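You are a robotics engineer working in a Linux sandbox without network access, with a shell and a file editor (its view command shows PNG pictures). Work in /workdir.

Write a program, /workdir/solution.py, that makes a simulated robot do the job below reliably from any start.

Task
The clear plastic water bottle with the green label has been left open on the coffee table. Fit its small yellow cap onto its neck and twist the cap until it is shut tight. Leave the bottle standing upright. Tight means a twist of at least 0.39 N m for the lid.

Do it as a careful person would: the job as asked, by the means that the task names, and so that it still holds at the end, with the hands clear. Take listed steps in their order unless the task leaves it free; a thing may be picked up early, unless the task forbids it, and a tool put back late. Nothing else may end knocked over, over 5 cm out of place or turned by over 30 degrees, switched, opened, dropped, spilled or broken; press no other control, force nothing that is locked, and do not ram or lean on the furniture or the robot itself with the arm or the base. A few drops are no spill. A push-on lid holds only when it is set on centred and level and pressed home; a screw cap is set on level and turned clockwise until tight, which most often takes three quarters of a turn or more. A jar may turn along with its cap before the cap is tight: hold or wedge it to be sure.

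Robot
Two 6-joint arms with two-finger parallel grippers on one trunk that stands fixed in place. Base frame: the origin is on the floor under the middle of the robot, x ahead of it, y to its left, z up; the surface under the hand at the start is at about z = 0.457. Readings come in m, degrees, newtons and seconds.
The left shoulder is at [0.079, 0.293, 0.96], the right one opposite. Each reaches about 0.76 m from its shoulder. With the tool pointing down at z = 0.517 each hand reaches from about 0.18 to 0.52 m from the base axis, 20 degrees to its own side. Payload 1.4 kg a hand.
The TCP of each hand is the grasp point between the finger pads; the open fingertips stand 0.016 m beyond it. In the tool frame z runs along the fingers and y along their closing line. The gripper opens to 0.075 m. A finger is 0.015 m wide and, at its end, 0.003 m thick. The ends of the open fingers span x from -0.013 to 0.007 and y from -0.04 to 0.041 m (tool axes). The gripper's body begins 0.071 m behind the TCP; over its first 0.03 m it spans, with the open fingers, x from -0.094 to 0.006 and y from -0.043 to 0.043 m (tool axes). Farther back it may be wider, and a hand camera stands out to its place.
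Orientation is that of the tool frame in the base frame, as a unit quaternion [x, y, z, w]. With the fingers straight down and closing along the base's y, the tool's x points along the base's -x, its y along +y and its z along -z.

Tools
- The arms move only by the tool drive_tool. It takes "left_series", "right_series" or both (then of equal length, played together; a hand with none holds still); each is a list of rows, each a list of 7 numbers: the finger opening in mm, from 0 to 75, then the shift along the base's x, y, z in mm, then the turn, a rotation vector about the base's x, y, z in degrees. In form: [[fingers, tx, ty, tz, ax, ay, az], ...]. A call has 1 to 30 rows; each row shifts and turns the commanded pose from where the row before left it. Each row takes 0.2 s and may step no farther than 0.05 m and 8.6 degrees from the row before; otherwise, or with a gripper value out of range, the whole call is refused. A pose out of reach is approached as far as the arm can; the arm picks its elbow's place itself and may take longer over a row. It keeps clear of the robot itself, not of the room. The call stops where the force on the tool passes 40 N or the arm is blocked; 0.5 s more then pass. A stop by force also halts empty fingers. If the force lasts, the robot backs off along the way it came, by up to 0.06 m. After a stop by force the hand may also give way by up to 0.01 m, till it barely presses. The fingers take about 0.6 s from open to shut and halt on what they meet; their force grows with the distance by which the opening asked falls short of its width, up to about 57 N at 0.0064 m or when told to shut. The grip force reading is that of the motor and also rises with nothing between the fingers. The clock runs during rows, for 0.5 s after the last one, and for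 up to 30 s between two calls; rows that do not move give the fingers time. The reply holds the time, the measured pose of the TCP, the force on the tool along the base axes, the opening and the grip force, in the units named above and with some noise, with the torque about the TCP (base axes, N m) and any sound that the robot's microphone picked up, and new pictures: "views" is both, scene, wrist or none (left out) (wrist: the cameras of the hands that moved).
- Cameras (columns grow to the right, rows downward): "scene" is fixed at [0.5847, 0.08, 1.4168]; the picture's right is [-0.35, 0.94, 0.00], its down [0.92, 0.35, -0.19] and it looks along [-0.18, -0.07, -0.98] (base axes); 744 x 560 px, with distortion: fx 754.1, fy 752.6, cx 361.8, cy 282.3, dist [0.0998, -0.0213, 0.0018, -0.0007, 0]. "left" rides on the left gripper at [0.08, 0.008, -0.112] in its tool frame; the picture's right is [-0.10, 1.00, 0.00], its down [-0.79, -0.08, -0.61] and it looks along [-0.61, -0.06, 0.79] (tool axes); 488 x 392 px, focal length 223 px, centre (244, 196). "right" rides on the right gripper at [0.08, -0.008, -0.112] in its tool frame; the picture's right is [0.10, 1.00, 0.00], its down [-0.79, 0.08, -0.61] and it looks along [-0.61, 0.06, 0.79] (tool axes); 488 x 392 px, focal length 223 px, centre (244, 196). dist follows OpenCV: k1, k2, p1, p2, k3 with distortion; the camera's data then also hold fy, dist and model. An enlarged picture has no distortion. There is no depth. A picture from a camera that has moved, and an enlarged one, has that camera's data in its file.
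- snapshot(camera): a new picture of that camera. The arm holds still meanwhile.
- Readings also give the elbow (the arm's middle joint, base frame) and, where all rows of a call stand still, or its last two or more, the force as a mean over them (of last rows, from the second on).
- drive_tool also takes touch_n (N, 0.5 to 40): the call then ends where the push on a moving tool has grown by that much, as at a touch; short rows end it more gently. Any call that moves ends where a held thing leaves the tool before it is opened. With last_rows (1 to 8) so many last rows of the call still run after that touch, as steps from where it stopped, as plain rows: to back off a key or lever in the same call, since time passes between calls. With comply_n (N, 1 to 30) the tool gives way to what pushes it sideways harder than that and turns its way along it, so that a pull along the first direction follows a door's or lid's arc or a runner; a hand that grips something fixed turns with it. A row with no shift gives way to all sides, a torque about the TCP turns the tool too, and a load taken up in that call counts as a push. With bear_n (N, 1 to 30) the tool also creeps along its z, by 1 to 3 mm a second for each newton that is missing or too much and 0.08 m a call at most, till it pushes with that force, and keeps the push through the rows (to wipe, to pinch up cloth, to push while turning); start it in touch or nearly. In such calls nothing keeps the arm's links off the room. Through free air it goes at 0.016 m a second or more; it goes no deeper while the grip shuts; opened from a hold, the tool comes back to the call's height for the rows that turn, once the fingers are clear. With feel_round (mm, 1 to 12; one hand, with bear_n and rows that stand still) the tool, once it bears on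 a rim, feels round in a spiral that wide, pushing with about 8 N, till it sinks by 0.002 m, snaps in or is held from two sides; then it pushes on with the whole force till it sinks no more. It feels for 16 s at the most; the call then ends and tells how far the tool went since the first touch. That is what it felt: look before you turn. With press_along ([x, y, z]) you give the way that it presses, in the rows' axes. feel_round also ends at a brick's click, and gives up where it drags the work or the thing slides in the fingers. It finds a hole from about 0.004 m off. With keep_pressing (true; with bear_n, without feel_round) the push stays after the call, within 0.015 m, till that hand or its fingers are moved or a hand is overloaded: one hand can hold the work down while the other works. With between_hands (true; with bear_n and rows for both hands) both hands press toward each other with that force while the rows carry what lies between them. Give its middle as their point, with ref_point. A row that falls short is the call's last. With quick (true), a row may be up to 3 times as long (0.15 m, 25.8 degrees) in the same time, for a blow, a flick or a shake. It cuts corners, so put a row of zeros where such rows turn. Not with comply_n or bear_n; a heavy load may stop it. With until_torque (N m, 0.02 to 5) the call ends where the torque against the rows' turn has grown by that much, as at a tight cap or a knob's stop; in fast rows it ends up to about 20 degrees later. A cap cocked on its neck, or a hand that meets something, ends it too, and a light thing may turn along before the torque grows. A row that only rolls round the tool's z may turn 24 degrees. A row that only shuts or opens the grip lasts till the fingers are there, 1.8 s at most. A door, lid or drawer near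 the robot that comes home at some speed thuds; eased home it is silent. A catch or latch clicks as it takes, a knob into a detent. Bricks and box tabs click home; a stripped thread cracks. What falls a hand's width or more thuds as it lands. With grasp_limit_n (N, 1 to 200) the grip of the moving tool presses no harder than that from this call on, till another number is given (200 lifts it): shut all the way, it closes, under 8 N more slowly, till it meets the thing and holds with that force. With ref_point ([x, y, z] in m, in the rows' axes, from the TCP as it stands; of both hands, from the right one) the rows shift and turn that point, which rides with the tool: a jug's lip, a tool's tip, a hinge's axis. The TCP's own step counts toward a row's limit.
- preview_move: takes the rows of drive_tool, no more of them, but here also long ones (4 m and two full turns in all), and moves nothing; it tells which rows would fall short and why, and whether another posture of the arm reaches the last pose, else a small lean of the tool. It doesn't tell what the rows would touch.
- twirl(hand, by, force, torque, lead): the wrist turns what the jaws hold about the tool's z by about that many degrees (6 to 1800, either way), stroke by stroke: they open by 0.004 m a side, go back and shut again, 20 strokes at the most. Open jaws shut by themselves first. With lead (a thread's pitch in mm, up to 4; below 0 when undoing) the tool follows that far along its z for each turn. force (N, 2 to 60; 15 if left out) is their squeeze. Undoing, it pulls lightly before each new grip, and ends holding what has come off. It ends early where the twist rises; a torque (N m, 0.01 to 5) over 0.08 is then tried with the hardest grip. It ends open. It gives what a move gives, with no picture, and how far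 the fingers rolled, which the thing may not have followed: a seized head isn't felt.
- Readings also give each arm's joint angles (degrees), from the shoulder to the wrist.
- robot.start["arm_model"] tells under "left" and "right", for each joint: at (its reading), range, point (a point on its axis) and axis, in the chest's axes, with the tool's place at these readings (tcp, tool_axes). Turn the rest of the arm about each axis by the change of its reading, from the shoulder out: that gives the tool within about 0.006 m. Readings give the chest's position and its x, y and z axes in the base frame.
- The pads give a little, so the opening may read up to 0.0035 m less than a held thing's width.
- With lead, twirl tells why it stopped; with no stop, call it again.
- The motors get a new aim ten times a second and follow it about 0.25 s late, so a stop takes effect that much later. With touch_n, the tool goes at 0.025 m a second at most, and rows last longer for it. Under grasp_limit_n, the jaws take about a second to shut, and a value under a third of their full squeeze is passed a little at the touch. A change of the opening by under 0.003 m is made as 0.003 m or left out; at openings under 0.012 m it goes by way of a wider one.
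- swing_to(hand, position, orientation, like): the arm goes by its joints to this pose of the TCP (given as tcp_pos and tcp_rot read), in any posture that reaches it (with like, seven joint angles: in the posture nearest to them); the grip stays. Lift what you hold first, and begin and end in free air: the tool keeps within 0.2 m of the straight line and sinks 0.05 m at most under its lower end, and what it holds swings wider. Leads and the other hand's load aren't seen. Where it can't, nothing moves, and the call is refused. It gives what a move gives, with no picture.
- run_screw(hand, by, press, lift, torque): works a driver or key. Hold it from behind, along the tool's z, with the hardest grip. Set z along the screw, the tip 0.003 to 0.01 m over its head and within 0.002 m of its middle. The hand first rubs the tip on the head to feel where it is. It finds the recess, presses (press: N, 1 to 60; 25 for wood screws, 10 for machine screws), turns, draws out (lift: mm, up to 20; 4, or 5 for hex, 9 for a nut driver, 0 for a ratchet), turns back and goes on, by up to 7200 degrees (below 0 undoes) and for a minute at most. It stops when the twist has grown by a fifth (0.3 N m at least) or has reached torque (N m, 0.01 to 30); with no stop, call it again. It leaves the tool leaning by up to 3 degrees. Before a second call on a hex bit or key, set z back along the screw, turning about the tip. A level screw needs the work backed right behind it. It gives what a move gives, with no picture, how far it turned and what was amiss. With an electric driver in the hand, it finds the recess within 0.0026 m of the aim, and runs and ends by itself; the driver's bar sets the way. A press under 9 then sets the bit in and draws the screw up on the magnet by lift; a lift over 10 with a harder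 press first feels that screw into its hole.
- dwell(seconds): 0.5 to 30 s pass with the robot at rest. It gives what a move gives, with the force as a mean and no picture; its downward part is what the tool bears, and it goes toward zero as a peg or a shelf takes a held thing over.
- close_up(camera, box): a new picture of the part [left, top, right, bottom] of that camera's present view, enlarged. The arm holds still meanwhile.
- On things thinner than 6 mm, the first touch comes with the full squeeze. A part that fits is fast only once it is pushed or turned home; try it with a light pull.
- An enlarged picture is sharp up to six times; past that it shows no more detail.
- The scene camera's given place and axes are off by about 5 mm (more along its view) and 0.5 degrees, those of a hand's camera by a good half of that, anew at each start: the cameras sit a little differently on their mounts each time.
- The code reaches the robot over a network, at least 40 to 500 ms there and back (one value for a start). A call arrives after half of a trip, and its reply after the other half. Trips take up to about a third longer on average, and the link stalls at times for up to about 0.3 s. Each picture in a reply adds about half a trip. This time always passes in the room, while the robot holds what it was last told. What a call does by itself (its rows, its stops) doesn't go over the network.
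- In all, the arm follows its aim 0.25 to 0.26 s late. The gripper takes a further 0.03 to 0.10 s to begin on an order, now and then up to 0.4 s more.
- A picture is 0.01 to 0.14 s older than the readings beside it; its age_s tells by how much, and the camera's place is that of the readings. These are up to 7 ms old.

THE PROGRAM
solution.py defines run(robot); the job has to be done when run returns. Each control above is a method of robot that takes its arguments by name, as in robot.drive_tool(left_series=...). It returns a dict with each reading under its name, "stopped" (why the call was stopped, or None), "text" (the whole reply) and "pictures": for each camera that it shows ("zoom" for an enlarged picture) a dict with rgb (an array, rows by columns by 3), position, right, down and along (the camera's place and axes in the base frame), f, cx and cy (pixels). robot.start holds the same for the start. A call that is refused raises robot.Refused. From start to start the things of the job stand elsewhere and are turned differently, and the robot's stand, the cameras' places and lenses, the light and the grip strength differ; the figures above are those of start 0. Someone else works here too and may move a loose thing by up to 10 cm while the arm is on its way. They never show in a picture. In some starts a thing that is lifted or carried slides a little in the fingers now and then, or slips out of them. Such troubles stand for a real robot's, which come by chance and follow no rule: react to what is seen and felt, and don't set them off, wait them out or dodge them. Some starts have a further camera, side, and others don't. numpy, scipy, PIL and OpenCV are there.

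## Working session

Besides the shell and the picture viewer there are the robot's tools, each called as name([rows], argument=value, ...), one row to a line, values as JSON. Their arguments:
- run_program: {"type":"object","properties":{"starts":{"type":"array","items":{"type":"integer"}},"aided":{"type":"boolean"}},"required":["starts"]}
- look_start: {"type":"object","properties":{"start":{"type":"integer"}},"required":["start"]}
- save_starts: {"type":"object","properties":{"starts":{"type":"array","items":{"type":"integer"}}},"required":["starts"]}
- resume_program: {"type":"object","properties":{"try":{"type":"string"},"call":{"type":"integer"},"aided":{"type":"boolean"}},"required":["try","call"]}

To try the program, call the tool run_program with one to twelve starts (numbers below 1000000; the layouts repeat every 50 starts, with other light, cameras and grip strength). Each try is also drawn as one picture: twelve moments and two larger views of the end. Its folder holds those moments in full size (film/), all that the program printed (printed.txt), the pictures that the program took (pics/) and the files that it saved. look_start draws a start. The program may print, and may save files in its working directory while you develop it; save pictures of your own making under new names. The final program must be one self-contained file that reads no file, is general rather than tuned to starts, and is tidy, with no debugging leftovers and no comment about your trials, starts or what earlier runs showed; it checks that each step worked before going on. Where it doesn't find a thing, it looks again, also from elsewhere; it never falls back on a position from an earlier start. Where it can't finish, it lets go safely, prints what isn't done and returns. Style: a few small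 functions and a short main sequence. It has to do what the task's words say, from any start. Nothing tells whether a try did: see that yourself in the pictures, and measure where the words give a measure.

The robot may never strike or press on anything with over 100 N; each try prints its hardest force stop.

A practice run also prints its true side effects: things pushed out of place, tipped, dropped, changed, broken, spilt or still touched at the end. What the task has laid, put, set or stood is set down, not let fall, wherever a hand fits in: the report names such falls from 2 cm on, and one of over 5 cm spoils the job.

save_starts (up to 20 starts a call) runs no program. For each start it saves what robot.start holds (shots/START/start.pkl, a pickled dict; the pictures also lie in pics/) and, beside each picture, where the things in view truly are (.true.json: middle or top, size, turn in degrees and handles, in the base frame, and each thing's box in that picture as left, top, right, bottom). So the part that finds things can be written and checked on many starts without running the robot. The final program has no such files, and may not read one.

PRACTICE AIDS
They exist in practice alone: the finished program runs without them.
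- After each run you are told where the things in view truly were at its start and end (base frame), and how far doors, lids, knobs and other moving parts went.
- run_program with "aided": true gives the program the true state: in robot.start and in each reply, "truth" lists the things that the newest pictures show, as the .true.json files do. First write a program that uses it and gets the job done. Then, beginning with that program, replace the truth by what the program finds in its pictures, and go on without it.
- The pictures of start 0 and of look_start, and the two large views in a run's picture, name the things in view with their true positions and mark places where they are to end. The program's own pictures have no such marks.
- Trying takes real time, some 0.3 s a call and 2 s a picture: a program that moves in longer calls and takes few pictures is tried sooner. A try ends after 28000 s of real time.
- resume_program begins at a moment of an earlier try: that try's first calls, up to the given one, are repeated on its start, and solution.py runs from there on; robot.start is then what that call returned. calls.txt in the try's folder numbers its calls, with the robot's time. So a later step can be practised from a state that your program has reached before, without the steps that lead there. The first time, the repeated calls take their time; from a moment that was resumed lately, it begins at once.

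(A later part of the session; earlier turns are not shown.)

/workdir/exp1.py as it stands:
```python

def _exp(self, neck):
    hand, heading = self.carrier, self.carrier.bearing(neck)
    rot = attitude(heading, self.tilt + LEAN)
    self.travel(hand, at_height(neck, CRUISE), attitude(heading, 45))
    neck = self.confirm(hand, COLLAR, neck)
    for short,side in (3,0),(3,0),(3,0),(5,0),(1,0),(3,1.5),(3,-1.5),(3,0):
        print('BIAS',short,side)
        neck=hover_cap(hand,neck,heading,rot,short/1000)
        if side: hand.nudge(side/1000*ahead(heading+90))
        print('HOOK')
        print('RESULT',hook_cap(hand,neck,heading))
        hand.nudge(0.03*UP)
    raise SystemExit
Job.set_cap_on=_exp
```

```bash
cd /workdir && wc -l main.py dev.py exp1.py && cat main.py
```

```text
  714 main.py
   82 dev.py
   15 exp1.py
  811 total
"""Fit the yellow cap on the water bottle and twist it tight.

One hand picks the cap and sets it on the neck, the right hand then holds the bottle, and the left hand twists.
Places are those of the scene camera's frame; each arm learns its own offsets to it from its pictures.
"""
from collections import namedtuple

import cv2
import numpy as np
from scipy.spatial.transform import Rotation

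TABLE = 0.457
CRUISE = TABLE + 0.29
WAIST = TABLE + 0.117
UP = np.array([0.0, 0.0, 1.0])
PINCH = np.array([0.002, 0.0, 0.012])
FINGER = np.array([[7, 54, -36], [7, 44.4, -13], [7, 39.6, 12], [-8, 37.5, 13], [-34.6, 37.5, -26]]) / 1000
ZONE = np.array([[x, y, TABLE + z] for x in (0.2, 0.72) for y in (-0.26, 0.32) for z in (0, 0.2)])
LOOKOUTS = [np.array([x, y, TABLE]) for x, y in ((0.52, -0.06), (0.46, 0.12), (0.34, 0.0))]
SEATED, ON_RIM = 0.0133, 0.0195
LEAN = 8
TWIST = 0.6

# Outlines are strokes of (radius, first angle, last angle, first level, last level, points) in mm and degrees.
Shape = namedtuple("Shape", "name height fillet wall front strokes")
SIDES = (14.6, -85, -85, -4, 3, 6), (14.6, 85, 85, 3, -4, 6)
TOP, SKIRT = (14.5, -100, -260, 5, 5, 20), (14.6, 80, -80, -5.2, -5.2, 24)
CAP = Shape("cap", TABLE + 0.0065, 0.0015, 0.004, 0.008, (*SIDES, TOP, SKIRT))
CAP_FROM_ASIDE = CAP._replace(strokes=(*SIDES, SKIRT))
CAPPED = Shape("bottle", TABLE + 0.213, 0.0015, 0.002, 0.008, (*SIDES, TOP, (14.5, 70, -70, -13.3, -13.3, 16)))
CAPPED_FROM_BELOW = CAPPED._replace(strokes=(*SIDES, (14.5, -80, 80, 5, 5, 14)))
COLLAR_FROM_ASIDE = Shape("bottle", TABLE + 0.2, 0.0005, 0.0014, 0.0145, (
    (15.3, 88, -88, -1.5, -1.5, 24), (15.3, -85, -85, -1, 1.5, 4), (14.5, -60, 60, 1.5, 1.5, 14), (15.3, 85, 85, 1.5, -1, 4)))
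COLLAR = COLLAR_FROM_ASIDE._replace(
    strokes=(*COLLAR_FROM_ASIDE.strokes, (15.3, -92, -115, 1.5, 1.5, 5), (15.3, 115, 92, 1.5, 1.5, 5)))


class Trouble(Exception):
    """A step did not work out."""


def unit(vectors):
    return vectors / (np.linalg.norm(vectors, axis=-1, keepdims=True) + 1e-12)


def turn(vector):
    return cv2.Rodrigues(np.asarray(vector, float))[0]


def turn_between(start, end):
    return Rotation.from_matrix(end @ start.T).as_rotvec()


def ahead(heading):
    return np.array([np.cos(np.radians(heading)), np.sin(np.radians(heading)), 0])


def at_height(place, height):
    return np.array([place[0], place[1], height])


def apart(first, second):
    return np.linalg.norm((first - second)[..., :2], axis=-1)


def attitude(heading, tilt):
    """Tool axes with the fingers tilted from straight down toward a heading (degrees)."""
    return turn(np.radians(heading) * UP) @ turn([0, -np.radians(tilt), 0]) @ np.diag([-1.0, 1, -1])


def axes_of(pic):
    return np.array([pic["right"], pic["down"], pic["along"]]).T


def posed(pic, position, axes):
    return dict(pic, position=position, right=axes[:, 0], down=axes[:, 1], along=axes[:, 2])


def shifted(pic, error):
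    return posed(pic, pic["position"] + error[:3], turn(error[3:]) @ axes_of(pic))


def project(pic, points):
    local = (points - pic["position"]) @ axes_of(pic)
    flat = local[..., :2] / np.maximum(local[..., 2:], 1e-3)
    if "dist" in pic:
        r2 = np.minimum(np.square(flat).sum(-1, keepdims=True), 4)
        flat = flat * (1 + pic["dist"][0] * r2 + pic["dist"][1] * r2 ** 2)
    return flat * [pic["f"], pic.get("fy", pic["f"])] + [pic["cx"] - 0.5, pic["cy"] - 0.5]


def sample(pic, image, points):
    pixels = project(pic, points).astype(np.float32)
    return cv2.remap(image.astype(np.float32), pixels[..., 0], pixels[..., 1], cv2.INTER_LINEAR)


def blur(image, sigma):
    return cv2.GaussianBlur(image.astype(np.float32), (0, 0), sigma)


def plane(middle, spread, step):
    x, y = np.mgrid[-spread:spread:step, -spread:spread:step]
    return middle + np.dstack([x, y, 0 * x])


def bare_wood(top_view):
    red, green, blue = np.moveaxis(blur(top_view, 1), -1, 0) + 1
    mask = (abs(red / green - 1.5) < 0.35) & (abs(green / blue - 1.38) < 0.33) & (red > 25)
    return cv2.erode(cv2.morphologyEx(mask.astype(np.float32), cv2.MORPH_OPEN, np.ones((15, 15))), np.ones((7, 7)))


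def grain(top_view, mask, scale):
    shade = np.log(top_view.sum(-1) + 10) * mask
    return blur(shade, scale) / (blur(mask, scale) + 1e-3) - blur(shade, 4 * scale) / (blur(mask, 4 * scale) + 1e-3)


def match_grain(scene, pic, step=0.002):
    """Error of a hand camera's pose and its covariance, by laying its view of the wood over the scene's."""
    grid = plane(at_height(ZONE.mean(0), TABLE), 0.34, step)
    fixed = sample(scene, scene["rgb"], grid)
    wood, error, prior = bare_wood(fixed), np.zeros(6), np.diag([0.02 ** -2] * 3 + [0.1 ** -2] * 3)
    for scale in [8] * 4 + [5] * 4 + [3] * 3 + [2] * 3 + [1.3] * 4:
        view = shifted(pic, error)
        moving, rays = sample(view, pic["rgb"], grid), grid - view["position"]
        mask = wood * bare_wood(moving) * (np.linalg.norm(rays, axis=-1) < -3 * rays[..., 2])
        used = cv2.erode(mask, np.ones((5, 5))) > 0
        if used.sum() < 1500:
            return None
        a, b = (g / g[used].std() for g in (grain(fixed, mask, scale), grain(moving, mask, scale)))
        slope, rays, misfit = np.dstack(np.gradient((a + b) / 2, step))[used], rays[used], (b - a)[used]
        slope = np.c_[slope, -(slope * rays[:, :2]).sum(1) / rays[:, 2]]
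        jac = -np.c_[slope, np.cross(rays, slope)]
        weight = 1 / (5 * np.median(abs(misfit)) ** 2 + misfit ** 2) / (5 * scale ** 2)
        spread = np.linalg.inv(jac.T * weight @ jac + prior)
        error -= spread @ (jac.T * weight @ misfit + prior @ error)
    sure = np.corrcoef(a[used], b[used])[0, 1] > 0.55 and np.trace(spread[:3, :3]) < 0.003 ** 2
    return (error, spread) if sure else None


def edge_normals(lines, eye):
    return unit(np.cross(np.gradient(lines, axis=-2), lines - eye))


def fit_edges(pic, image, outline, start, reaches, freedom):
    """Place and turn (six numbers) that lay an outline on the picture's edges, and the share of it that fits."""
    pose, prior = np.array(start), np.diag(np.array(freedom) ** -2.0)
    for reach in reaches:
        points, normals = outline(pose)
        steps = np.linspace(-reach, reach, 25)
        fall = -np.gradient(sample(pic, image, points[:, None] + steps[:, None] * normals[:, None]), axis=1)
        fall = np.linalg.norm(fall, axis=-1) if image.ndim == 3 else fall.clip(0)
        peak = (fall - 0.6 * fall.max(1, keepdims=True)).clip(0) + 1e-9
        offset, trust = peak @ steps / peak.sum(1), np.minimum(fall.max(1) / (np.median(fall.max(1)) + 1e-9), 1)
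        jac, step = np.c_[normals, np.cross(points - pose[:3], normals)], np.zeros(6)
        for _ in range(5):
            weight = trust / ((reach / 4) ** 2 + (offset - jac @ step) ** 2)
            step = np.linalg.solve(jac.T * weight @ jac + prior, jac.T @ (weight * offset) + prior @ (start - pose))
        pose += step
    return pose, np.mean(trust * (abs(offset - jac @ step) < reach / 3))


def match_fingers(pic, place, rot):
    """How far the wide open fingers appear from where they belong, in the tool's axes."""
    lines = [np.linspace(*FINGER[k:k + 2], 11)[1:-1][::-side] * [1, side, 1] for side in (1, -1) for k in (0, 1, 3)]
    lines, image = place + (np.array(lines) - PINCH) @ rot.T, blur(np.log(pic["rgb"] + 20.0), 0.7)
    points, normals = lines.reshape(-1, 3), edge_normals(lines, pic["position"]).reshape(-1, 3)
    shifts = np.mgrid[-9:10, -9:10, -9:10:3].reshape(3, -1).T / 1000 @ axes_of(pic).T
    inner, outer = (sample(pic, image, points + shifts[:, None] + reach * normals) for reach in (-0.001, 0.001))
    best = shifts[np.linalg.norm(inner - outer, axis=-1).clip(0, 0.4).mean(1).argmax()]
    pose, share = fit_edges(pic, image, lambda pose: (points + pose[:3], normals), np.r_[best, 0, 0, 0],
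                            (0.002, 0.0015, 0.0015), [0.005] * 3 + [1e-6] * 3)
    return pose[:3] @ rot if share > 0.55 else None


def outline_of(shape, centres, eye, axis=UP):
    """Points on the outline of a round shape as the eye sees it, and their outward normals."""
    centres = centres[..., None, :]
    near = unit(eye - centres - ((eye - centres) @ axis)[..., None] * axis)
    lines = []
    for radius, first, last, low, high, count in shape.strokes:
        angles, levels = np.radians(np.linspace([first], [last], count)), np.linspace([low], [high], count)
        spokes = np.cos(angles) * near + np.sin(angles) * np.cross(axis, near)
        lines.append(centres + (radius * spokes + levels * axis) / 1000)
    normals = np.concatenate([edge_normals(line, eye) for line in lines], -2)
    return np.concatenate(lines, -2) + shape.fillet * normals, normals


def yellow(pic):
    red, green, blue = np.moveaxis(blur(pic["rgb"], 0.8), -1, 0)
    return green - blue - 0.3 * abs(red - 1.2 * green)


def likeness(pic, shape, centres):
    """For each centre, how far the shape there is yellow inside and not outside, nor in a ring's hole (0 to 1)."""
    image, scores = yellow(pic), np.zeros(len(centres))
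    purity = image / (blur(pic["rgb"][..., 1], 0.8) + 30)
    front = centres + shape.front * unit(at_height(pic["position"], centres[0, 2]) - centres)
    hopeful = np.flatnonzero(sample(pic, purity, front.reshape(-1, 1, 3)) > 0.15)
    if len(hopeful):
        points, normals = outline_of(shape, centres[hopeful], pic["position"])
        inside, outside, hole = (sample(pic, image, points + reach * normals) for reach in (-shape.wall, 0.002, -0.0055))
        contrast = inside - (np.maximum(outside, hole) if shape is COLLAR else outside)
        edged = (2 * contrast / (abs(inside).mean(1, keepdims=True) + 15)).clip(-0.5, 1).mean(1)
        scores[hopeful] = edged * (sample(pic, purity, points - shape.wall * normals).mean(1) / 0.27).clip(0, 1)
    return scores


def candidates(pic, shape, middle, spread):
    """The few likeliest centres of a shape at its usual height."""
    centres = plane(at_height(middle, shape.height), spread, 0.0015).reshape(-1, 3)
    scores = np.concatenate([likeness(pic, shape, part) for part in np.array_split(centres, len(centres) // 30000 + 1)])
    for _ in range(3):
        best = centres[scores.argmax()]
        if scores.max() > 0.2:
            yield best
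        scores[apart(centres, best) < 0.03] = 0


def measure(pic, shape, guess, leaning=False):
    """Centre and lean of a shape that a close-up shows near the guess, or None."""
    centres = guess + np.mgrid[-10:11, -10:11].reshape(2, -1).T / 1000 @ axes_of(pic).T[:2]
    scores, pixel = likeness(pic, shape, centres), np.linalg.norm(guess - pic["position"]) / pic["f"]
    pose, share = fit_edges(
        pic, yellow(pic), lambda pose: outline_of(shape, pose[:3], pic["position"], turn(pose[3:]) @ UP),
        np.r_[centres[scores > scores.max() - 0.03].mean(0), 0, 0, 0],
        np.maximum([0.003, 0.003, 0.002, 0.0015, 0.001, 0.001], 3 * pixel), [0.02] * 3 + [0.2 if leaning else 1e-6] * 3)
    return pose if share > 0.5 and scores.max() > 0.4 else None


class Camera:
    """The scene camera."""

    def __init__(self, robot, name):
        self.robot, self.name, self.first = robot, name, robot.start["pictures"][name]

    def taken(self, pic):
        return pic

    def view(self):
        return self.first

    def look(self):
        return self.taken(self.robot.snapshot(camera=self.name)["pictures"][self.name])

    def close_up(self, *places):
        """An enlarged picture of these places and a little around them."""
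        view = self.view()
        corners = np.array([place + side * 0.024 * (view["right"] + view["down"]) for place in places for side in (1, -1)])
        pixels, size = project(view, corners), np.array(view["rgb"].shape[1::-1])
        half = size / 2 * np.clip((np.ptp(pixels, axis=0) / size).max(), 1 / 6, 0.98)
        middle = np.clip((pixels.min(0) + pixels.max(0)) / 2, half, size - half)
        box = [int(v) for v in (*(middle - half), *(middle + half))]
        return self.taken(self.robot.close_up(camera=self.name, box=box)["pictures"]["zoom"])

    def spot(self, pic, shape, middle=ZONE.mean(0), spread=0.32):
        """Where a shape is that shows in the picture, if a close-up bears out its outline and its height."""
        for guess in candidates(pic, shape, middle, spread):
            pose = measure(self.close_up(guess), shape, guess)
            if pose is not None and abs(pose[2] - shape.height) < 0.01 + 0.03 * abs(pic["position"][2] - shape.height):
                return pose[:3] if np.linalg.norm(guess - pic["position"]) < 0.28 else guess
        return None


class Hand(Camera):
    """An arm with its gripper and camera. Its place is that of the pinch point, corrected by the learnt offsets."""

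    def __init__(self, robot, name):
        super().__init__(robot, name)
        model = {key: np.array(value, float) for key, value in robot.start["arm_model"][name].items()}
        chest, self.live = np.array(robot.start["chest position"]), np.linalg.norm(model["axis"], axis=1) > 0.5
        self.zero, self.limits, self.axes = (model[key][self.live] for key in ("at", "range", "axis"))
        self.pivots, self.home = model["point"][self.live] + chest, (model["tcp"] + chest, model["tool_axes"].T)
        self.offsets, self.doubt = np.zeros(12), np.diag(np.repeat([0.02, 0.04, 0.01, 0.0035], 3) ** 2)
        self.read(robot.start)
        self.aim, self.opening = self.reading, 75
        place, rot = self.reading
        self.mount = rot.T @ (self.first["position"] - place), rot.T @ axes_of(self.first)

    def read(self, reply):
        self.reply = {key[len(self.name) + 1:]: value for key, value in reply.items() if key.startswith(self.name)}
        self.joints = np.array(self.reply["joint angles"])[self.live]
        self.reading = np.array(self.reply["tcp_pos"]), Rotation.from_quat(self.reply["tcp_rot"]).as_matrix()

    def forward(self, joints):
        """Place, axes and Jacobian of the TCP at these joint readings."""
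        rot, shift, pivots, axes = np.eye(3), np.zeros(3), [], []
        for axis, pivot, angle in zip(self.axes, self.pivots, np.radians(joints - self.zero)):
            pivots.append(rot @ pivot + shift)
            axes.append(rot @ axis)
            rot = rot @ turn(axis * angle)
            shift = pivots[-1] - rot @ pivot
        place = rot @ self.home[0] + shift
        return place, rot @ self.home[1], np.vstack([np.cross(axes, place - pivots).T, np.transpose(axes)])

    def solve(self, place, rot):
        """Joint readings for a pose of the TCP, and the degrees left to a limit (below zero: the mm out of reach)."""
        joints, weight = self.zero, np.array([1, 1, 1, 0.2, 0.2, 0.2])
        for _ in range(30):
            now, now_rot, jac = self.forward(joints)
            miss, jac = weight * np.r_[place - now, turn_between(now_rot, rot)], weight[:, None] * jac
            if np.linalg.norm(miss) < 3e-4:
< truncated lines 307-389 >
...l the tool is that near; joints that stick are pushed harder."""
        (place, rot), before = self.as_read(place, rot), 0
        for _ in range(9):
            miss = np.r_[place - self.reading[0], turn_between(self.reading[1], rot)]
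            if np.linalg.norm(miss[:3]) < within and np.linalg.norm(miss[3:]) < 0.025:
                return
            jac = self.forward(self.joints)[2]
            need = np.linalg.pinv(jac) @ miss
            push = miss + jac @ (need.clip(-0.005, 0.005) * (abs(need - before) < 0.3 * abs(need)))
            lead, twist, before = self.aim[0] + push[:3] - place, turn_between(rot, turn(push[3:]) @ self.aim[1]), need
            self.glide(place + lead.clip(-0.015, 0.015), turn(twist.clip(-0.05, 0.05)) @ rot, step)

    def nudge(self, shift, step=0.035):
        self.glide(self.aim[0] + shift, self.aim[1], step)

    def rise(self):
        lacking = CRUISE - self.pose()[0][2]
        if lacking > 0.02:
            self.nudge(lacking * UP)

    def park(self):
        side = np.sign(self.pivots[0][1])
        place = np.array([0.33, 0.33 * side, CRUISE + 0.1])
        if apart(self.pose()[0], place) > 0.04:
            self.rise()
            self.move(place, attitude(-40 * side, 5), step=0.045)

    def grip(self, opening, force=200):
        self.opening = opening
        self.drive([self.aim] * 2, grasp_limit_n=force)
        return self.reply["width"]

    def has_cap(self):
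        return self.opening == 0 and 0.026 < self.reply["width"] < 0.037


def room_for(hand, cap, heading, neck):
    """The gap between the bottle and a hand that comes down on the cap."""
    wrist = cap - 0.15 * ahead(heading)
    parts = [(cap - back * ahead(heading), width) for back, width in ((0, 0.035), (0.04, 0.05), (0.08, 0.06), (0.15, 0.06))]
    parts.append((wrist - 0.08 * ahead(hand.bearing(wrist)), 0.05))
    return min(apart(middle, neck) - width for middle, width in parts) - 0.032


def plan_pick(hands, cap, neck):
    """The hand, heading and tilt that reach the cap best and keep clear of the bottle."""
    options = []
    for rank, hand in enumerate(hands):
        for swerve in range(-75, 76, 15):
            heading = hand.bearing(cap) + swerve
            room = 1000 * min(room_for(hand, cap, heading, neck), 0.025)
            for tilt in (45, 48) if room > -5 else ():
                ease = hand.ease(cap, attitude(heading, tilt))
                if ease > -17:
                    options.append((room + 1.5 * ease - abs(swerve) / 30 - tilt / 3 - 15 * rank, hand, heading, tilt))
    if not options:
        raise Trouble("no hand reaches the cap")
    return max(options, key=lambda option: option[0])[1:]


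def plan_side(hand, neck):
    """The heading from which a hand best reaches both the bottle's neck and its waist."""
    def ease(heading):
        steep, level, waist = attitude(heading, 45), attitude(heading, 72), at_height(neck, WAIST)
        poses = (neck, steep), (waist + 0.012 * ahead(heading), level), (waist - 0.115 * ahead(heading), level)
        return min(hand.ease(*pose) for pose in poses)
    return max((hand.bearing(neck) - np.sign(hand.pivots[0][1]) * swerve for swerve in (45, 30, 60, 15, 75, 0)), key=ease)


def plan_twist(hand, cap):
    """The most upright tilt at which the hand reaches the cap, and how far it can then swing to either side."""
    for tilt, sweep in (10, 80), (20, 70), (30, 60), (30, 50), (35, 45), (40, 40), (45, 30):
        if all(hand.ease(cap, attitude(hand.bearing(cap) + side * sweep, tilt)) > -5 for side in (1, -1)):
            return tilt, sweep
    raise Trouble("the left hand does not reach the top of the bottle")


def sight(hand, *things):
    """Centres and leans of (shape, guess) pairs, from one close-up."""
    pic = hand.close_up(*(guess for _, guess in things))
    poses = [measure(pic, shape, guess, leaning=shape is CAP_FROM_ASIDE and guess[2] > WAIST) for shape, guess in things]
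    for pose, (shape, _) in zip(poses, things):
        if pose is None:
            raise Trouble(f"the {shape.name} is out of sight")
    return poses


def take_cap(hand, shape, cap, rot, force):
    """Bring the open fingers down round the cap by sight and shut them."""
    hand.opening = 55
    hand.settle(cap + 0.026 * UP, rot, 0.003)
    cap = sight(hand, (shape, cap))[0][:3]
    hand.settle(cap + (0.004 if cap[2] < WAIST else 0.001) * UP, rot, 0.0022, step=0.008)
    hand.grip(0, force)
    if not hand.has_cap():
        raise Trouble("the cap is not between the fingers")
    return cap


def hover_cap(hand, neck, heading, rot, short):
    """Steer the cap by sight to just over the mouth, a little short of it and with its near edge low.

    It only ever comes down, which keeps the joints' friction the same. Gives the collar's place.
    """
    sightings = [neck]
    hand.move(neck + 0.06 * UP, rot)
    hand.move(neck + 0.038 * UP, rot)
    for _ in range(14):
        cap, collar = sight(hand, (CAP_FROM_ASIDE, hand.pose()[0]), (COLLAR_FROM_ASIDE, neck))
        sightings.append(collar[:3])
        neck, askew = np.median(sightings[-4:], axis=0), cap[3:] - np.radians(LEAN) * ahead(heading - 90)
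        miss = neck - short * ahead(heading) + (ON_RIM + 0.0045) * UP - cap[:3]
        if miss[2] < -0.008 and np.linalg.norm(askew) > 0.08:
            rot = turn(-askew) @ rot
            hand.move(neck + 0.06 * UP, rot)
            hand.move(neck + 0.038 * UP, rot)
        elif miss[2] > -0.002 and abs(miss @ ahead(heading)) < 0.0018 and abs(miss @ ahead(heading + 90)) < 0.001:
            break
        else:
            hand.nudge(at_height(0.6 * miss, np.clip(miss[2], -0.005, 0)))
    return neck


def hook_cap(hand, neck, heading):
    """Let the cap down on the rim and slide it ahead till its edge hooks the neck and it sinks; tells whether it did."""
    hand.nudge(-0.006 * UP, step=0.003)
    for _ in range(7):
        cap, collar = sight(hand, (CAP_FROM_ASIDE, hand.pose()[0]), (COLLAR_FROM_ASIDE, neck))
        miss, pressing = neck - cap[:3], hand.reading[0][2] - hand.aim[0][2] > 0.008
        if -miss[2] < ON_RIM - 0.0032:
            return True
        if miss @ ahead(heading) < -0.002:
            break
        hand.nudge(0.0012 * ahead(heading) - (0.0003 if pressing else 0.002) * UP)
    return False


def swing(hand, pivot, rot, angles, **options):
    """Turn the hand clockwise about the upright through the pivot; tells why it stopped, if it did."""
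    return hand.drive([hand.as_read(pivot, turn(-np.radians(angle) * UP) @ rot) for angle in angles], **options)


def twist_of(hand):
    """The torque about the upright that the wrist's roll joint bears."""
    fingers = hand.pose()[1][:, 2]
    return np.dot(hand.reply["moment"], fingers) / fingers[2]


def wring(hand, room, idle):
    """Turn on in small steps, by `room` degrees at most; tells whether the cap came tight."""
    pivot, rot = hand.pose()
    for angle in np.arange(3.5, room, 3.5):
        if swing(hand, pivot, rot, [angle]) or not hand.has_cap():
            return False
        if twist_of(hand) - idle > TWIST:
            return True
    return False


class Job:
    """The steps of the task."""

    def __init__(self, robot):
        self.scene, self.left, self.right = Camera(robot, "scene"), Hand(robot, "left"), Hand(robot, "right")
        self.table, self.carrier, self.origin, self.offered = self.scene.first, None, None, False

    def prepare(self):
        for hand in self.left, self.right:
            hand.calibrate(self.table, hand.first)
            hand.park()
        self.table = self.scene.close_up(*ZONE)
        self.left.calibrate(self.table, self.left.look())

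    def travel(self, hand, place, rot):
        """Take a hand to a place high above the things on the table, with the other hand out of its way."""
        (self.left if hand is self.right else self.right).park()
        hand.rise()
        hand.move(place, rot)

    def views(self, targets):
        """Cameras and their pictures: first the scene's, then each hand's from over one target after another."""
        yield self.scene, self.scene.close_up(*ZONE)
        for target in [places[0] for places in targets if places] + LOOKOUTS:
            for hand in self.right, self.left:
                heading, reach = hand.bearing(target), np.clip(apart(target, hand.pivots[0]) - 0.1, 0.27, 0.48)
                self.travel(hand, at_height(hand.pivots[0], CRUISE + 0.04) + reach * ahead(heading), attitude(heading, 10))
                yield hand, hand.calibrate(self.table, hand.look())

    def survey(self):
        """Places of the capped bottle's top, or of the open one's collar and the loose cap; two views must agree."""
        shapes = [CAPPED] * self.offered + [COLLAR] + [CAP] * (not self.carrier)
        seen, sure = {shape: [] for shape in shapes}, {}
        for camera, pic in self.views(seen.values()):
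            for shape in shapes:
                place = None if shape in sure else camera.spot(pic, shape)
                if place is not None:
                    if any(apart(place, earlier) < 0.03 for earlier in seen[shape]):
                        sure[shape] = place
                    seen[shape].append(place)
                if CAPPED in sure or (COLLAR in sure and (self.carrier or CAP in sure)):
                    return sure
        raise Trouble(f"the {'cap' if COLLAR in sure else 'bottle'} is not to be seen")

    def confirm(self, hand, shape, place):
        """Look at a thing from near by: its exact place, provided that it is still there."""
        seen = hand.spot(hand.calibrate(self.table, hand.look()), shape, place, 0.05)
        if seen is None or apart(seen, place) > 0.025:
            raise Trouble(f"the {shape.name} is no longer where it was")
        return seen

    def pick_cap(self, cap, neck):
        hand, heading, tilt = plan_pick((self.right, self.left), cap, neck)
        rot, back = attitude(heading, tilt), cap - 0.02 * ahead(heading)
        self.travel(hand, at_height(back, CRUISE), rot)
        hand.opening = 55
        hand.move(back + 0.07 * UP, rot)
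        self.origin = take_cap(hand, CAP_FROM_ASIDE, self.confirm(hand, CAP, cap), rot, 20), rot
        self.carrier, self.tilt = hand, tilt
        hand.nudge(0.03 * UP, step=0.015)

    def set_cap_on(self, neck):
        hand, heading = self.carrier, self.carrier.bearing(neck)
        rot = attitude(heading, self.tilt + LEAN)
        self.travel(hand, at_height(neck, CRUISE), attitude(heading, 45))
        neck, self.offered = self.confirm(hand, COLLAR, neck), True
        for short in 0.003, 0.003, 0.0045, 0.0015, 0.006:
            neck = hover_cap(hand, neck, heading, rot, short)
            if hook_cap(hand, neck, heading):
                hand.grip(55)
                self.carrier = None
                hand.nudge(-0.05 * rot[:, 2], step=0.02)
                return neck + SEATED * UP
            hand.nudge(0.03 * UP)
        raise Trouble("the cap does not go over the neck")

    def check_seat(self, cap):
        """See that the cap sits squarely on the neck; if it does not, take it off again."""
        hand, rot = self.right, attitude(plan_side(self.right, cap), 45)
        if apart(hand.pose()[0], cap) > 0.06:
            self.travel(hand, at_height(cap - 0.05 * rot[:, 2], CRUISE), rot)
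            hand.move(cap - 0.05 * rot[:, 2], rot)
            cap = self.confirm(hand, CAPPED, cap)
        cap, collar = sight(hand, (CAP_FROM_ASIDE, cap), (COLLAR_FROM_ASIDE, cap - SEATED * UP))
        if cap[2] - collar[2] > SEATED + 0.002 or np.linalg.norm(cap[3:]) > 0.09:
            take_cap(hand, CAP_FROM_ASIDE, cap[:3], rot, 20)
            self.carrier = hand
            raise Trouble("the cap sat askew")
        return cap[:3]

    def hold_bottle(self, cap):
        hand, heading = self.right, plan_side(self.right, cap)
        back, level = cap - 0.1 * ahead(heading), attitude(heading, 72)
        hand.opening = 75
        hand.move(back + 0.03 * UP, attitude(heading, 45))
        hand.settle(at_height(back, WAIST), level, 0.004)
        waist = at_height(self.confirm(hand, CAPPED_FROM_BELOW, cap), WAIST)
        hand.settle(waist - 0.045 * ahead(heading), level, 0.002)
        hand.settle(waist + 0.012 * ahead(heading), level, 0.002, step=0.012)
        if not 0.052 < hand.grip(0, 28) < 0.068:
            raise Trouble("the bottle is not between the fingers")

    def tighten(self, cap):
        hand = self.left
        tilt, sweep = plan_twist(hand, cap)
        rot = attitude(hand.bearing(cap) + sweep, tilt)
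        hand.move(cap + 0.08 * UP, rot)
        cap, idle = self.confirm(hand, CAPPED, cap), 0.1
        for _ in range(500 // sweep):
            cap = take_cap(hand, CAPPED, cap, rot, 42)
            if not swing(hand, hand.pose()[0], rot, np.linspace(0, 2 * sweep, sweep // 4 + 2), until_torque=0.2):
                idle = np.clip(twist_of(hand), 0.05, 0.2)
            elif wring(hand, 2 * sweep + 10 - np.degrees(np.linalg.norm(turn_between(rot, hand.pose()[1]))), idle):
                return
            hand.grip(55)
            hand.nudge(0.03 * UP)
        raise Trouble("the cap does not come tight")

    def close_bottle(self):
        places = self.survey()
        if CAPPED not in places:
            if not self.carrier:
                self.pick_cap(places[CAP], places[COLLAR])
            places[CAPPED] = self.set_cap_on(places[COLLAR])
        top = self.check_seat(places[CAPPED])
        self.hold_bottle(top)
        self.tighten(top)

    def withdraw(self):
        """Let go of all but a cap that is being carried, and move both hands clear."""
        if self.carrier and not self.carrier.has_cap():
            self.carrier = None
        for hand in self.left, self.right:
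            place, rot = hand.pose()
            if hand is not self.carrier and hand.opening == 0:
                hand.grip(75 if rot[2, 2] > -0.4 else 55)
            if rot[2, 2] > -0.4:
                hand.move(place - 0.1 * unit(at_height(rot[:, 2], 0)), rot, step=0.015)
            hand.rise()
            hand.opening = 0 if hand is self.carrier else 75
            hand.park()

    def put_cap_back(self):
        hand, (cap, rot) = self.carrier, self.origin
        self.travel(hand, at_height(cap, CRUISE), rot)
        hand.settle(cap + 0.02 * UP, rot, 0.003)
        hand.settle(cap + 0.004 * UP, rot, 0.0015)
        self.carrier = None
        self.withdraw()


def run(robot):
    job = Job(robot)

    def works(step):
        try:
            step()
            return True
        except (Trouble, robot.Refused) as trouble:
            print(f"{step.__name__}: {trouble}")
            return False

    works(job.prepare)
    for _ in range(6):
        done = works(job.close_bottle)
        if not works(job.withdraw):
            works(job.withdraw)
        if done:
            return
    if job.carrier:
        works(job.put_cap_back)
    print("Not done: the cap is not tight on the bottle.")
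```

```bash
cd /workdir && cat dev.py exp1.py nt.sh grab.py ov.py pl.py; ls; ls runs
```

```text
import pickle, os, time as _t
np.set_printoptions(suppress=True,linewidth=200,precision=1)
class Log:
    def __init__(s, robot):
        s.old=[]; s.r=robot; s.start=robot.start
        if 'arm_model' not in robot.start or robot.start.get('time',1)>0:
            a,n=open('/workdir/replay.txt').read().split(); s.old=pickle.load(open('/workdir/runs/'+a+'/log.pkl','rb'))[:int(n)+1]; s.start=s.old[0][2]
        s.Refused=robot.Refused; s.n=0; s.items=[('start',{},s.start)]; s.things={}; s.f=open('notes.txt','w'); s.see(s.start); s.out=s.start; s.t=0
    def see(s,o):
        for t in o.get('truth') or []: s.things[t['name']]=t
    def __getattr__(s,name):
        def call(**kw):
            s.n+=1
            if s.n<len(s.old): nm,kw,out=s.old[s.n]; assert nm==name,(s.n,name)
            else:
                try: out=getattr(s.r,name)(**kw)
                except s.Refused as e: s.note('   REFUSED',e); s.n-=1; raise
            s.items.append((name,kw,out)); s.see(out); s.out=out; s.t=out.get('time',s.t)
            if out.get('stopped'): s.note('   STOP',out['stopped'])
            snd=[l for l in out['text'].split('\n') if not l.startswith(('time','left_','right_','chest','head pan','left joints','right joints','stopped')) and 'times;' not in l and 'stops so far' not in l and l.strip() not in ('','taken')]
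            if snd: s.note('   TEXT',snd)
            return out
        return call
    def note(s,*a): print(s.n,'t%.0f'%s.t,*a,file=s.f); s.f.flush()
    def save(s): pickle.dump(s.items,open('log.pkl','wb'))
    def tr(s):
        t=s.things.get('lid'); b=s.things.get('water bottle')
        f=lambda t:'%s y%d t%s'%(np.round(np.array(t['centre'])*1000).astype(int),t['yaw'],t['tilt']) if t else '-'
        return '| lid %s bot %s'%(f(t),f(b)) if s.things else ''
def mm(v): return np.asarray(v)*1000
def patch(r):
    g=globals()
    def wrap(owner,name,after=None,before=None):
        f=owner[name] if isinstance(owner,dict) else getattr(owner,name)
        def w(*a,**k):
            if before: r.note(*before(*a,**k))
            out=f(*a,**k)
            if after:
                m=after(out,*a,**k)
                if m: r.note(*m)
            return out
        w.__name__=name
        if isinstance(owner,dict): owner[name]=w
        else: setattr(owner,name,w)
    last={}
    def true_aim(o,h,*a,**k):
        if r.n<len(r.old):
            aim=None
            for n,kw,out in r.old[:r.n+1]:
                for row in kw.get(h.name+'_series',[]): aim=(aim[0]+np.array(row[1:4])/1000,turn(np.radians(row[4:]))@aim[1])
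                if aim is None or out.get('stopped'): aim=np.array(out[h.name+'_tcp_pos']),Rotation.from_quat(out[h.name+'_tcp_rot']).as_matrix()
            h.aim=aim
    wrap(Hand,'drive',true_aim)
    wrap(g,'fit_edges',lambda o,*a,**k:last.update(q=o[1],p=o[0]))
    wrap(g,'likeness',lambda o,*a,**k:last.update(l=o.max()))
    def sg(o,h,*t):
        if len(o)==2:
            l,b=r.things.get('lid'),r.things.get('water bottle'); fw=unit(at_height(h.pose()[1][:,2],0)); M=np.array([fw,np.cross(UP,fw),UP]); f=lambda v:' '.join('%.1f'%x for x in v)
            tr=''
            if l and b: tr='T '+f(M@(mm(l['centre'])-mm(b['centre'])-[0,0,94]))+' t%s/%s'%(l['tilt'],b['tilt'])
            return ('  rel',f(M@mm(o[0]-o[1])[:3]),'L',f(np.degrees(M@o[0][3:])[:2]),tr,'N',f(M@mm(o[1][:3]-t[1][1])),'lag %.1f'%mm(h.reading[0]-h.aim[0])[2],'q',*last['qs'][-2:])
    wrap(g,'sight',sg); last['qs']=[]
    wrap(g,'measure',lambda o,pic,shape,guess,**k:last['qs'].append(int(100*last['q'])) or None if o is not None and shape in (CAP_FROM_ASIDE,COLLAR_FROM_ASIDE) and guess[2]>.6 else ('   measure',shape.name[:7],'ok' if o is not None else 'FAIL',mm(last['p'][:3]),'d',mm(last['p'][:3]-guess),'lean',np.degrees(last['p'][3:5]),'q%.2f l%.2f'%(last['q'],last['l']),r.tr()))
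    wrap(g,'match_fingers',lambda o,*a:('   fingers',mm(o) if o is not None else None,'q%.2f'%last['q']))
    wrap(g,'match_grain',lambda o,*a:('   grain',)+((mm(o[0][:3]),np.degrees(o[0][3:]),'sd',mm(np.sqrt(np.diag(o[1]))[:3])) if o else (None,)))
    st=lambda h:(h.name,mm(h.pose()[0]),'lag',mm(h.reading[0]-h.aim[0]),'F',h.reply['ft_force'],'w',h.reply['width'],h.reply['grip_force'])
    wrap(Hand,'settle',lambda o,h,p,R,within=None,**k:('  settle',*st(h),'miss',mm(p-h.pose()[0])))
    wrap(Hand,'nudge',lambda o,h,s,*a,**k:('  nudge',mm(s),*st(h)) if np.linalg.norm(s)>.012 else None)
    wrap(Hand,'grip',lambda o,h,*a:('  grip',a,*st(h)))
    wrap(g,'swing',lambda o,h,p,R,an,**k:('  swing %.0f'%an[-1],'got %.0f'%np.degrees(np.linalg.norm(turn_between(R,h.pose()[1]))),'twist %.2f'%twist_of(h),'R %.2f'%r.out['right_moment'][2],*st(h)))
    for n in ('plan_pick','plan_side','plan_twist'): wrap(g,n,lambda o,*a,n=n:(' ',n,o[1:] if n=='plan_pick' else o))
    for n in ('prepare','survey','pick_cap','set_cap_on','check_seat','hold_bottle','tighten','withdraw','put_cap_back'):
        wrap(Job,n,before=lambda *a,n=n:(n.upper(),r.tr()))
    g['print']=lambda *a,**k:(_print(*a,**k),None if 'file' in k else r.note('PRINT',*a))[0]
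_run=run; _print=print
def run(robot):
    r=Log(robot); patch(r)
    try:
        _run(r); r.snapshot(camera='scene'); r.note('END',r.tr())
    finally: r.save()

def _exp(self, neck):
    hand, heading = self.carrier, self.carrier.bearing(neck)
    rot = attitude(heading, self.tilt + LEAN)
    self.travel(hand, at_height(neck, CRUISE), attitude(heading, 45))
    neck = self.confirm(hand, COLLAR, neck)
    for short,side in (3,0),(3,0),(3,0),(5,0),(1,0),(3,1.5),(3,-1.5),(3,0):
        print('BIAS',short,side)
        neck=hover_cap(hand,neck,heading,rot,short/1000)
        if side: hand.nudge(side/1000*ahead(heading+90))
        print('HOOK')
        print('RESULT',hook_cap(hand,neck,heading))
        hand.nudge(0.03*UP)
    raise SystemExit
Job.set_cap_on=_exp
#!/bin/bash
sed 's/np.float64//g; s/array//g; s/[][(),]//g; s/\. / /g; s/  */ /g' runs/$1/notes.txt | awk -v a=${2:-0} -v b=${3:-9999} '$1>=a && $1<=b' | sed 's/^\([0-9]*\) t[0-9]* /\1 /' | cut -c1-${4:-150}
# replay a run offline with its own solution.py; collect calibrated pictures handed to measure()
import pickle,sys,os,numpy as np
def grab(run):
    log=pickle.load(open(f'/workdir/runs/{run}/log.pkl','rb')); src=open(f'/workdir/runs/{run}/solution.py').read()
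    g={}; exec(src,g); out=[]; things={}
    class Fake:
        Refused=type('Refused',(Exception,),{}); start=log[0][2]; n=0
        def __getattr__(s,name):
            def call(**kw):
                s.n+=1
                if s.n>=len(log): raise SystemExit
                assert log[s.n][0]==name,(s.n,name)
                for t in log[s.n][2].get('truth') or []: things[t['name']]=t
                return log[s.n][2]
            return call
    f=Fake(); m=g['measure']
    def w(pic,shape,guess,**k):
        o=m(pic,shape,guess,**k); nm=[n for n in g if g[n] is shape][0]
        out.append(dict(run=run,n=f.n,pic=pic,shape=nm,guess=guess,got=o,lid=things.get('lid'),bot=things.get('water bottle'))); return o
    g['measure']=w; g['print']=lambda *a,**k:None
    try: g['_run'](f)
    except (SystemExit,AssertionError) as e: print('end',run,f.n,e)
    return out
if __name__=='__main__':
    for r in sys.argv[1:]: pickle.dump(grab(r),open(f'/workdir/runs/{r}/meas.pkl','wb'))
import pickle,sys
exec(open('main.py').read())
ims=[]
for a in sys.argv[1:]:
    r,n=a.split(':'); M=[m for m in pickle.load(open(f'runs/{r}/meas.pkl','rb')) if m['n']==int(n)]
    for m in M:
        sh=globals()[m['shape']]; pic=m['pic']; p=measure(pic,sh,m['guess'],sh is CAP_FROM_ASIDE and m['guess'][2]>.6)
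        if p is None: continue
        pts,_=outline_of(sh,p[:3],pic['position'],turn(p[3:])@UP); c=project(pic,p[:3]); k=520/(0.040*pic['f']/np.linalg.norm(p[:3]-pic['position']))
        A=np.array([[k,0,260-k*c[0]],[0,k,150-k*c[1]]]); im=cv2.warpAffine(pic['rgb'][...,::-1].copy(),A,(520,300),flags=cv2.INTER_CUBIC)
        for q in project(pic,pts): cv2.circle(im,tuple((A@np.r_[q,1]).round().astype(int)),1,(255,0,0),-1)
        ims.append(im[::-1,::-1])
while len(ims)%3: ims.append(0*ims[0])
cv2.imwrite('m.png',np.vstack([np.hstack(ims[i:i+3]) for i in range(0,len(ims),3)]))
import pickle,sys,cv2,numpy as np
run=sys.argv[1]; log=pickle.load(open(f'runs/{run}/log.pkl','rb')); cols=int(sys.argv[2]); w=int(sys.argv[3]); h=int(w*.8); ims=[]
for i in map(int,sys.argv[4:]):
    for k,p in (log[i][2].get('pictures') or {}).items():
        im=p['rgb'][...,::-1]; s=min(w/im.shape[1],h/im.shape[0]); im=cv2.resize(im,None,fx=s,fy=s,interpolation=cv2.INTER_AREA); c=np.zeros((h,w,3),np.uint8); c[:im.shape[0],:im.shape[1]]=im[:h,:w]
        cv2.putText(c,f'{i} {k}',(4,14),0,.5,(0,255,0),1); ims.append(c)
while len(ims)%cols: ims.append(np.zeros_like(ims[0]))
cv2.imwrite('m.png',np.vstack([np.hstack(ims[i:i+cols]) for i in range(0,len(ims),cols)]))
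align.py
core.py
dev.py
devlib.py
exp.py
exp1.py
exp_phys.py
fitq.py
grab.py
jl.py
kin.py
lag.py
lay.py
m.png
m0.png
m1.png
m2.png
main.py
main_v1.py
mont.py
nt.sh
ov.py
pics
pl.py
rd.py
replay.txt
runs
scenes.pkl
shots
solution.py
start0
survey.py
t1.py
t2.py
t3.py
t4.py
v1.py
v10.py
v11.py
v2.py
v3.py
v4.py
v5.py
v6.py
v7.py
v8.py
v9.py
vis.py
003_start0
004_start17
004_start7
005_start22
006_start22
007_start22
008_start22
009_start22
010_start12
010_start13
010_start14
010_start28
010_start3
010_start6
011_start22
012_start22
013_start22
014_start22
015_start22
016_start22
```

```bash
cd /workdir && sed -n 300,392p main.py
```

```text
            miss, jac = weight * np.r_[place - now, turn_between(now_rot, rot)], weight[:, None] * jac
            if np.linalg.norm(miss) < 3e-4:
                return joints, abs(joints[:, None] - self.limits).min()
            pull = jac.T @ miss
            jac = jac * np.where(pull > 0, joints < self.limits[:, 1], joints > self.limits[:, 0])
            step = jac.T @ np.linalg.solve(jac @ jac.T + 0.1 * np.linalg.norm(miss) * np.eye(6), miss)
            joints = np.clip(joints + np.degrees(step), *self.limits.T)
        return joints, -1000 * np.linalg.norm(miss)

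    def bearing(self, place):
        return np.degrees(np.arctan2(*(place - self.pivots[0])[1::-1]))

    def ease(self, place, rot):
        """How well the arm reaches a pose with a little to spare: 8 at best, far below zero if not at all."""
        return min(self.solve(*self.as_read(place + 0.015 * ahead(self.bearing(place)), rot))[1], 8)

    def effect(self, joints, camera=None):
        """How the offsets (joints, arm's foot, camera mount) shift and turn the TCP or the camera."""
        place, rot, jac = self.forward(joints)
        if camera is not None:
            jac[:3] += np.cross(jac[3:].T, camera - place).T
        return np.hstack([jac, np.eye(6, 3), np.eye(6, 3) @ rot * (camera is not None)])

    def pose(self):
        error = self.effect(self.joints) @ self.offsets
        rot = turn(error[3:]) @ self.reading[1]
        return self.reading[0] + error[:3] + rot @ PINCH, rot

    def as_read(self, place, rot):
        error = self.effect(self.solve(place - rot @ PINCH, rot)[0]) @ self.offsets
        return place - rot @ PINCH - error[:3], turn(-error[3:]) @ rot

    def taken(self, pic):
        rot = Rotation.from_matrix(axes_of(pic) @ self.mount[1].T).as_matrix()
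        self.reading = pic["position"] - rot @ self.mount[0], rot
        return self.view(pic)

    def view(self, pic=None):
        """A picture's data with the camera where it truly is now."""
        place, rot = self.reading
        pic = posed(pic or self.first, place + rot @ self.mount[0], rot @ self.mount[1])
        return shifted(pic, self.effect(self.joints, pic["position"]) @ self.offsets)

    def learn(self, effect, surprise, noise):
        gain = self.doubt @ effect.T @ np.linalg.inv(effect @ self.doubt @ effect.T + noise)
        self.offsets, self.doubt = self.offsets + gain @ surprise, self.doubt - gain @ effect @ self.doubt

    def calibrate(self, table, pic):
        """Learn the offsets from a picture just taken; gives it back with its pose put right."""
        shift = match_fingers(self.view(pic), *self.pose()) if self.opening == 75 else None
        if shift is not None:
            self.learn(np.eye(12)[9:], -shift, 0.001 ** 2 * np.eye(3))
        found = match_grain(table, self.view(pic))
        if found:
            noise = 4 * found[1] + np.diag(np.repeat([0.0015, 0.004], 3) ** 2)
            self.learn(self.effect(self.joints, pic["position"]), found[0], noise)
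        return self.view(pic)

    def drive(self, aims, **options):
        """Send the commanded pose through these poses of the TCP, one row each; tells why it stopped, if it did."""
        for first in range(0, len(aims), 30):
            poses = [self.aim] + aims[first:first + 30]
            rows = [[float(v) for v in (self.opening, *1000 * (new[0] - old[0]), *np.degrees(turn_between(old[1], new[1])))]
                    for old, new in zip(poses, poses[1:])]
            reply = self.robot.drive_tool(**{self.name + "_series": rows}, **options)
            self.read(reply)
            self.aim = self.reading if reply["stopped"] else poses[-1]
            if reply["stopped"]:
                return reply["stopped"]
        return None

    def glide(self, place, rot, step=0.035):
        start, start_rot = self.aim
        swing = turn_between(start_rot, rot)
        count = int(max(np.linalg.norm(place - start) / step, np.degrees(np.linalg.norm(swing)) / 8)) + 1
        stopped = self.drive([(start + (place - start) * k, turn(swing * k) @ start_rot)
                              for k in np.linspace(0, 1, count + 1)[1:]])
        if stopped:
            raise Trouble(stopped)

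    def move(self, place, rot, step=0.035):
        self.glide(*self.as_read(place, rot), step)

    def settle(self, place, rot, within, step=0.035):
        """Go to a pose and take up the joints' lag until the tool is that near; joints that stick are pushed harder."""
        (place, rot), before = self.as_read(place, rot), 0
        for _ in range(9):
            miss = np.r_[place - self.reading[0], turn_between(self.reading[1], rot)]
            if np.linalg.norm(miss[:3]) < within and np.linalg.norm(miss[3:]) < 0.025:
                return
            jac = self.forward(self.joints)[2]
            need = np.linalg.pinv(jac) @ miss
            push = miss + jac @ (need.clip(-0.005, 0.005) * (abs(need - before) < 0.3 * abs(need)))
```

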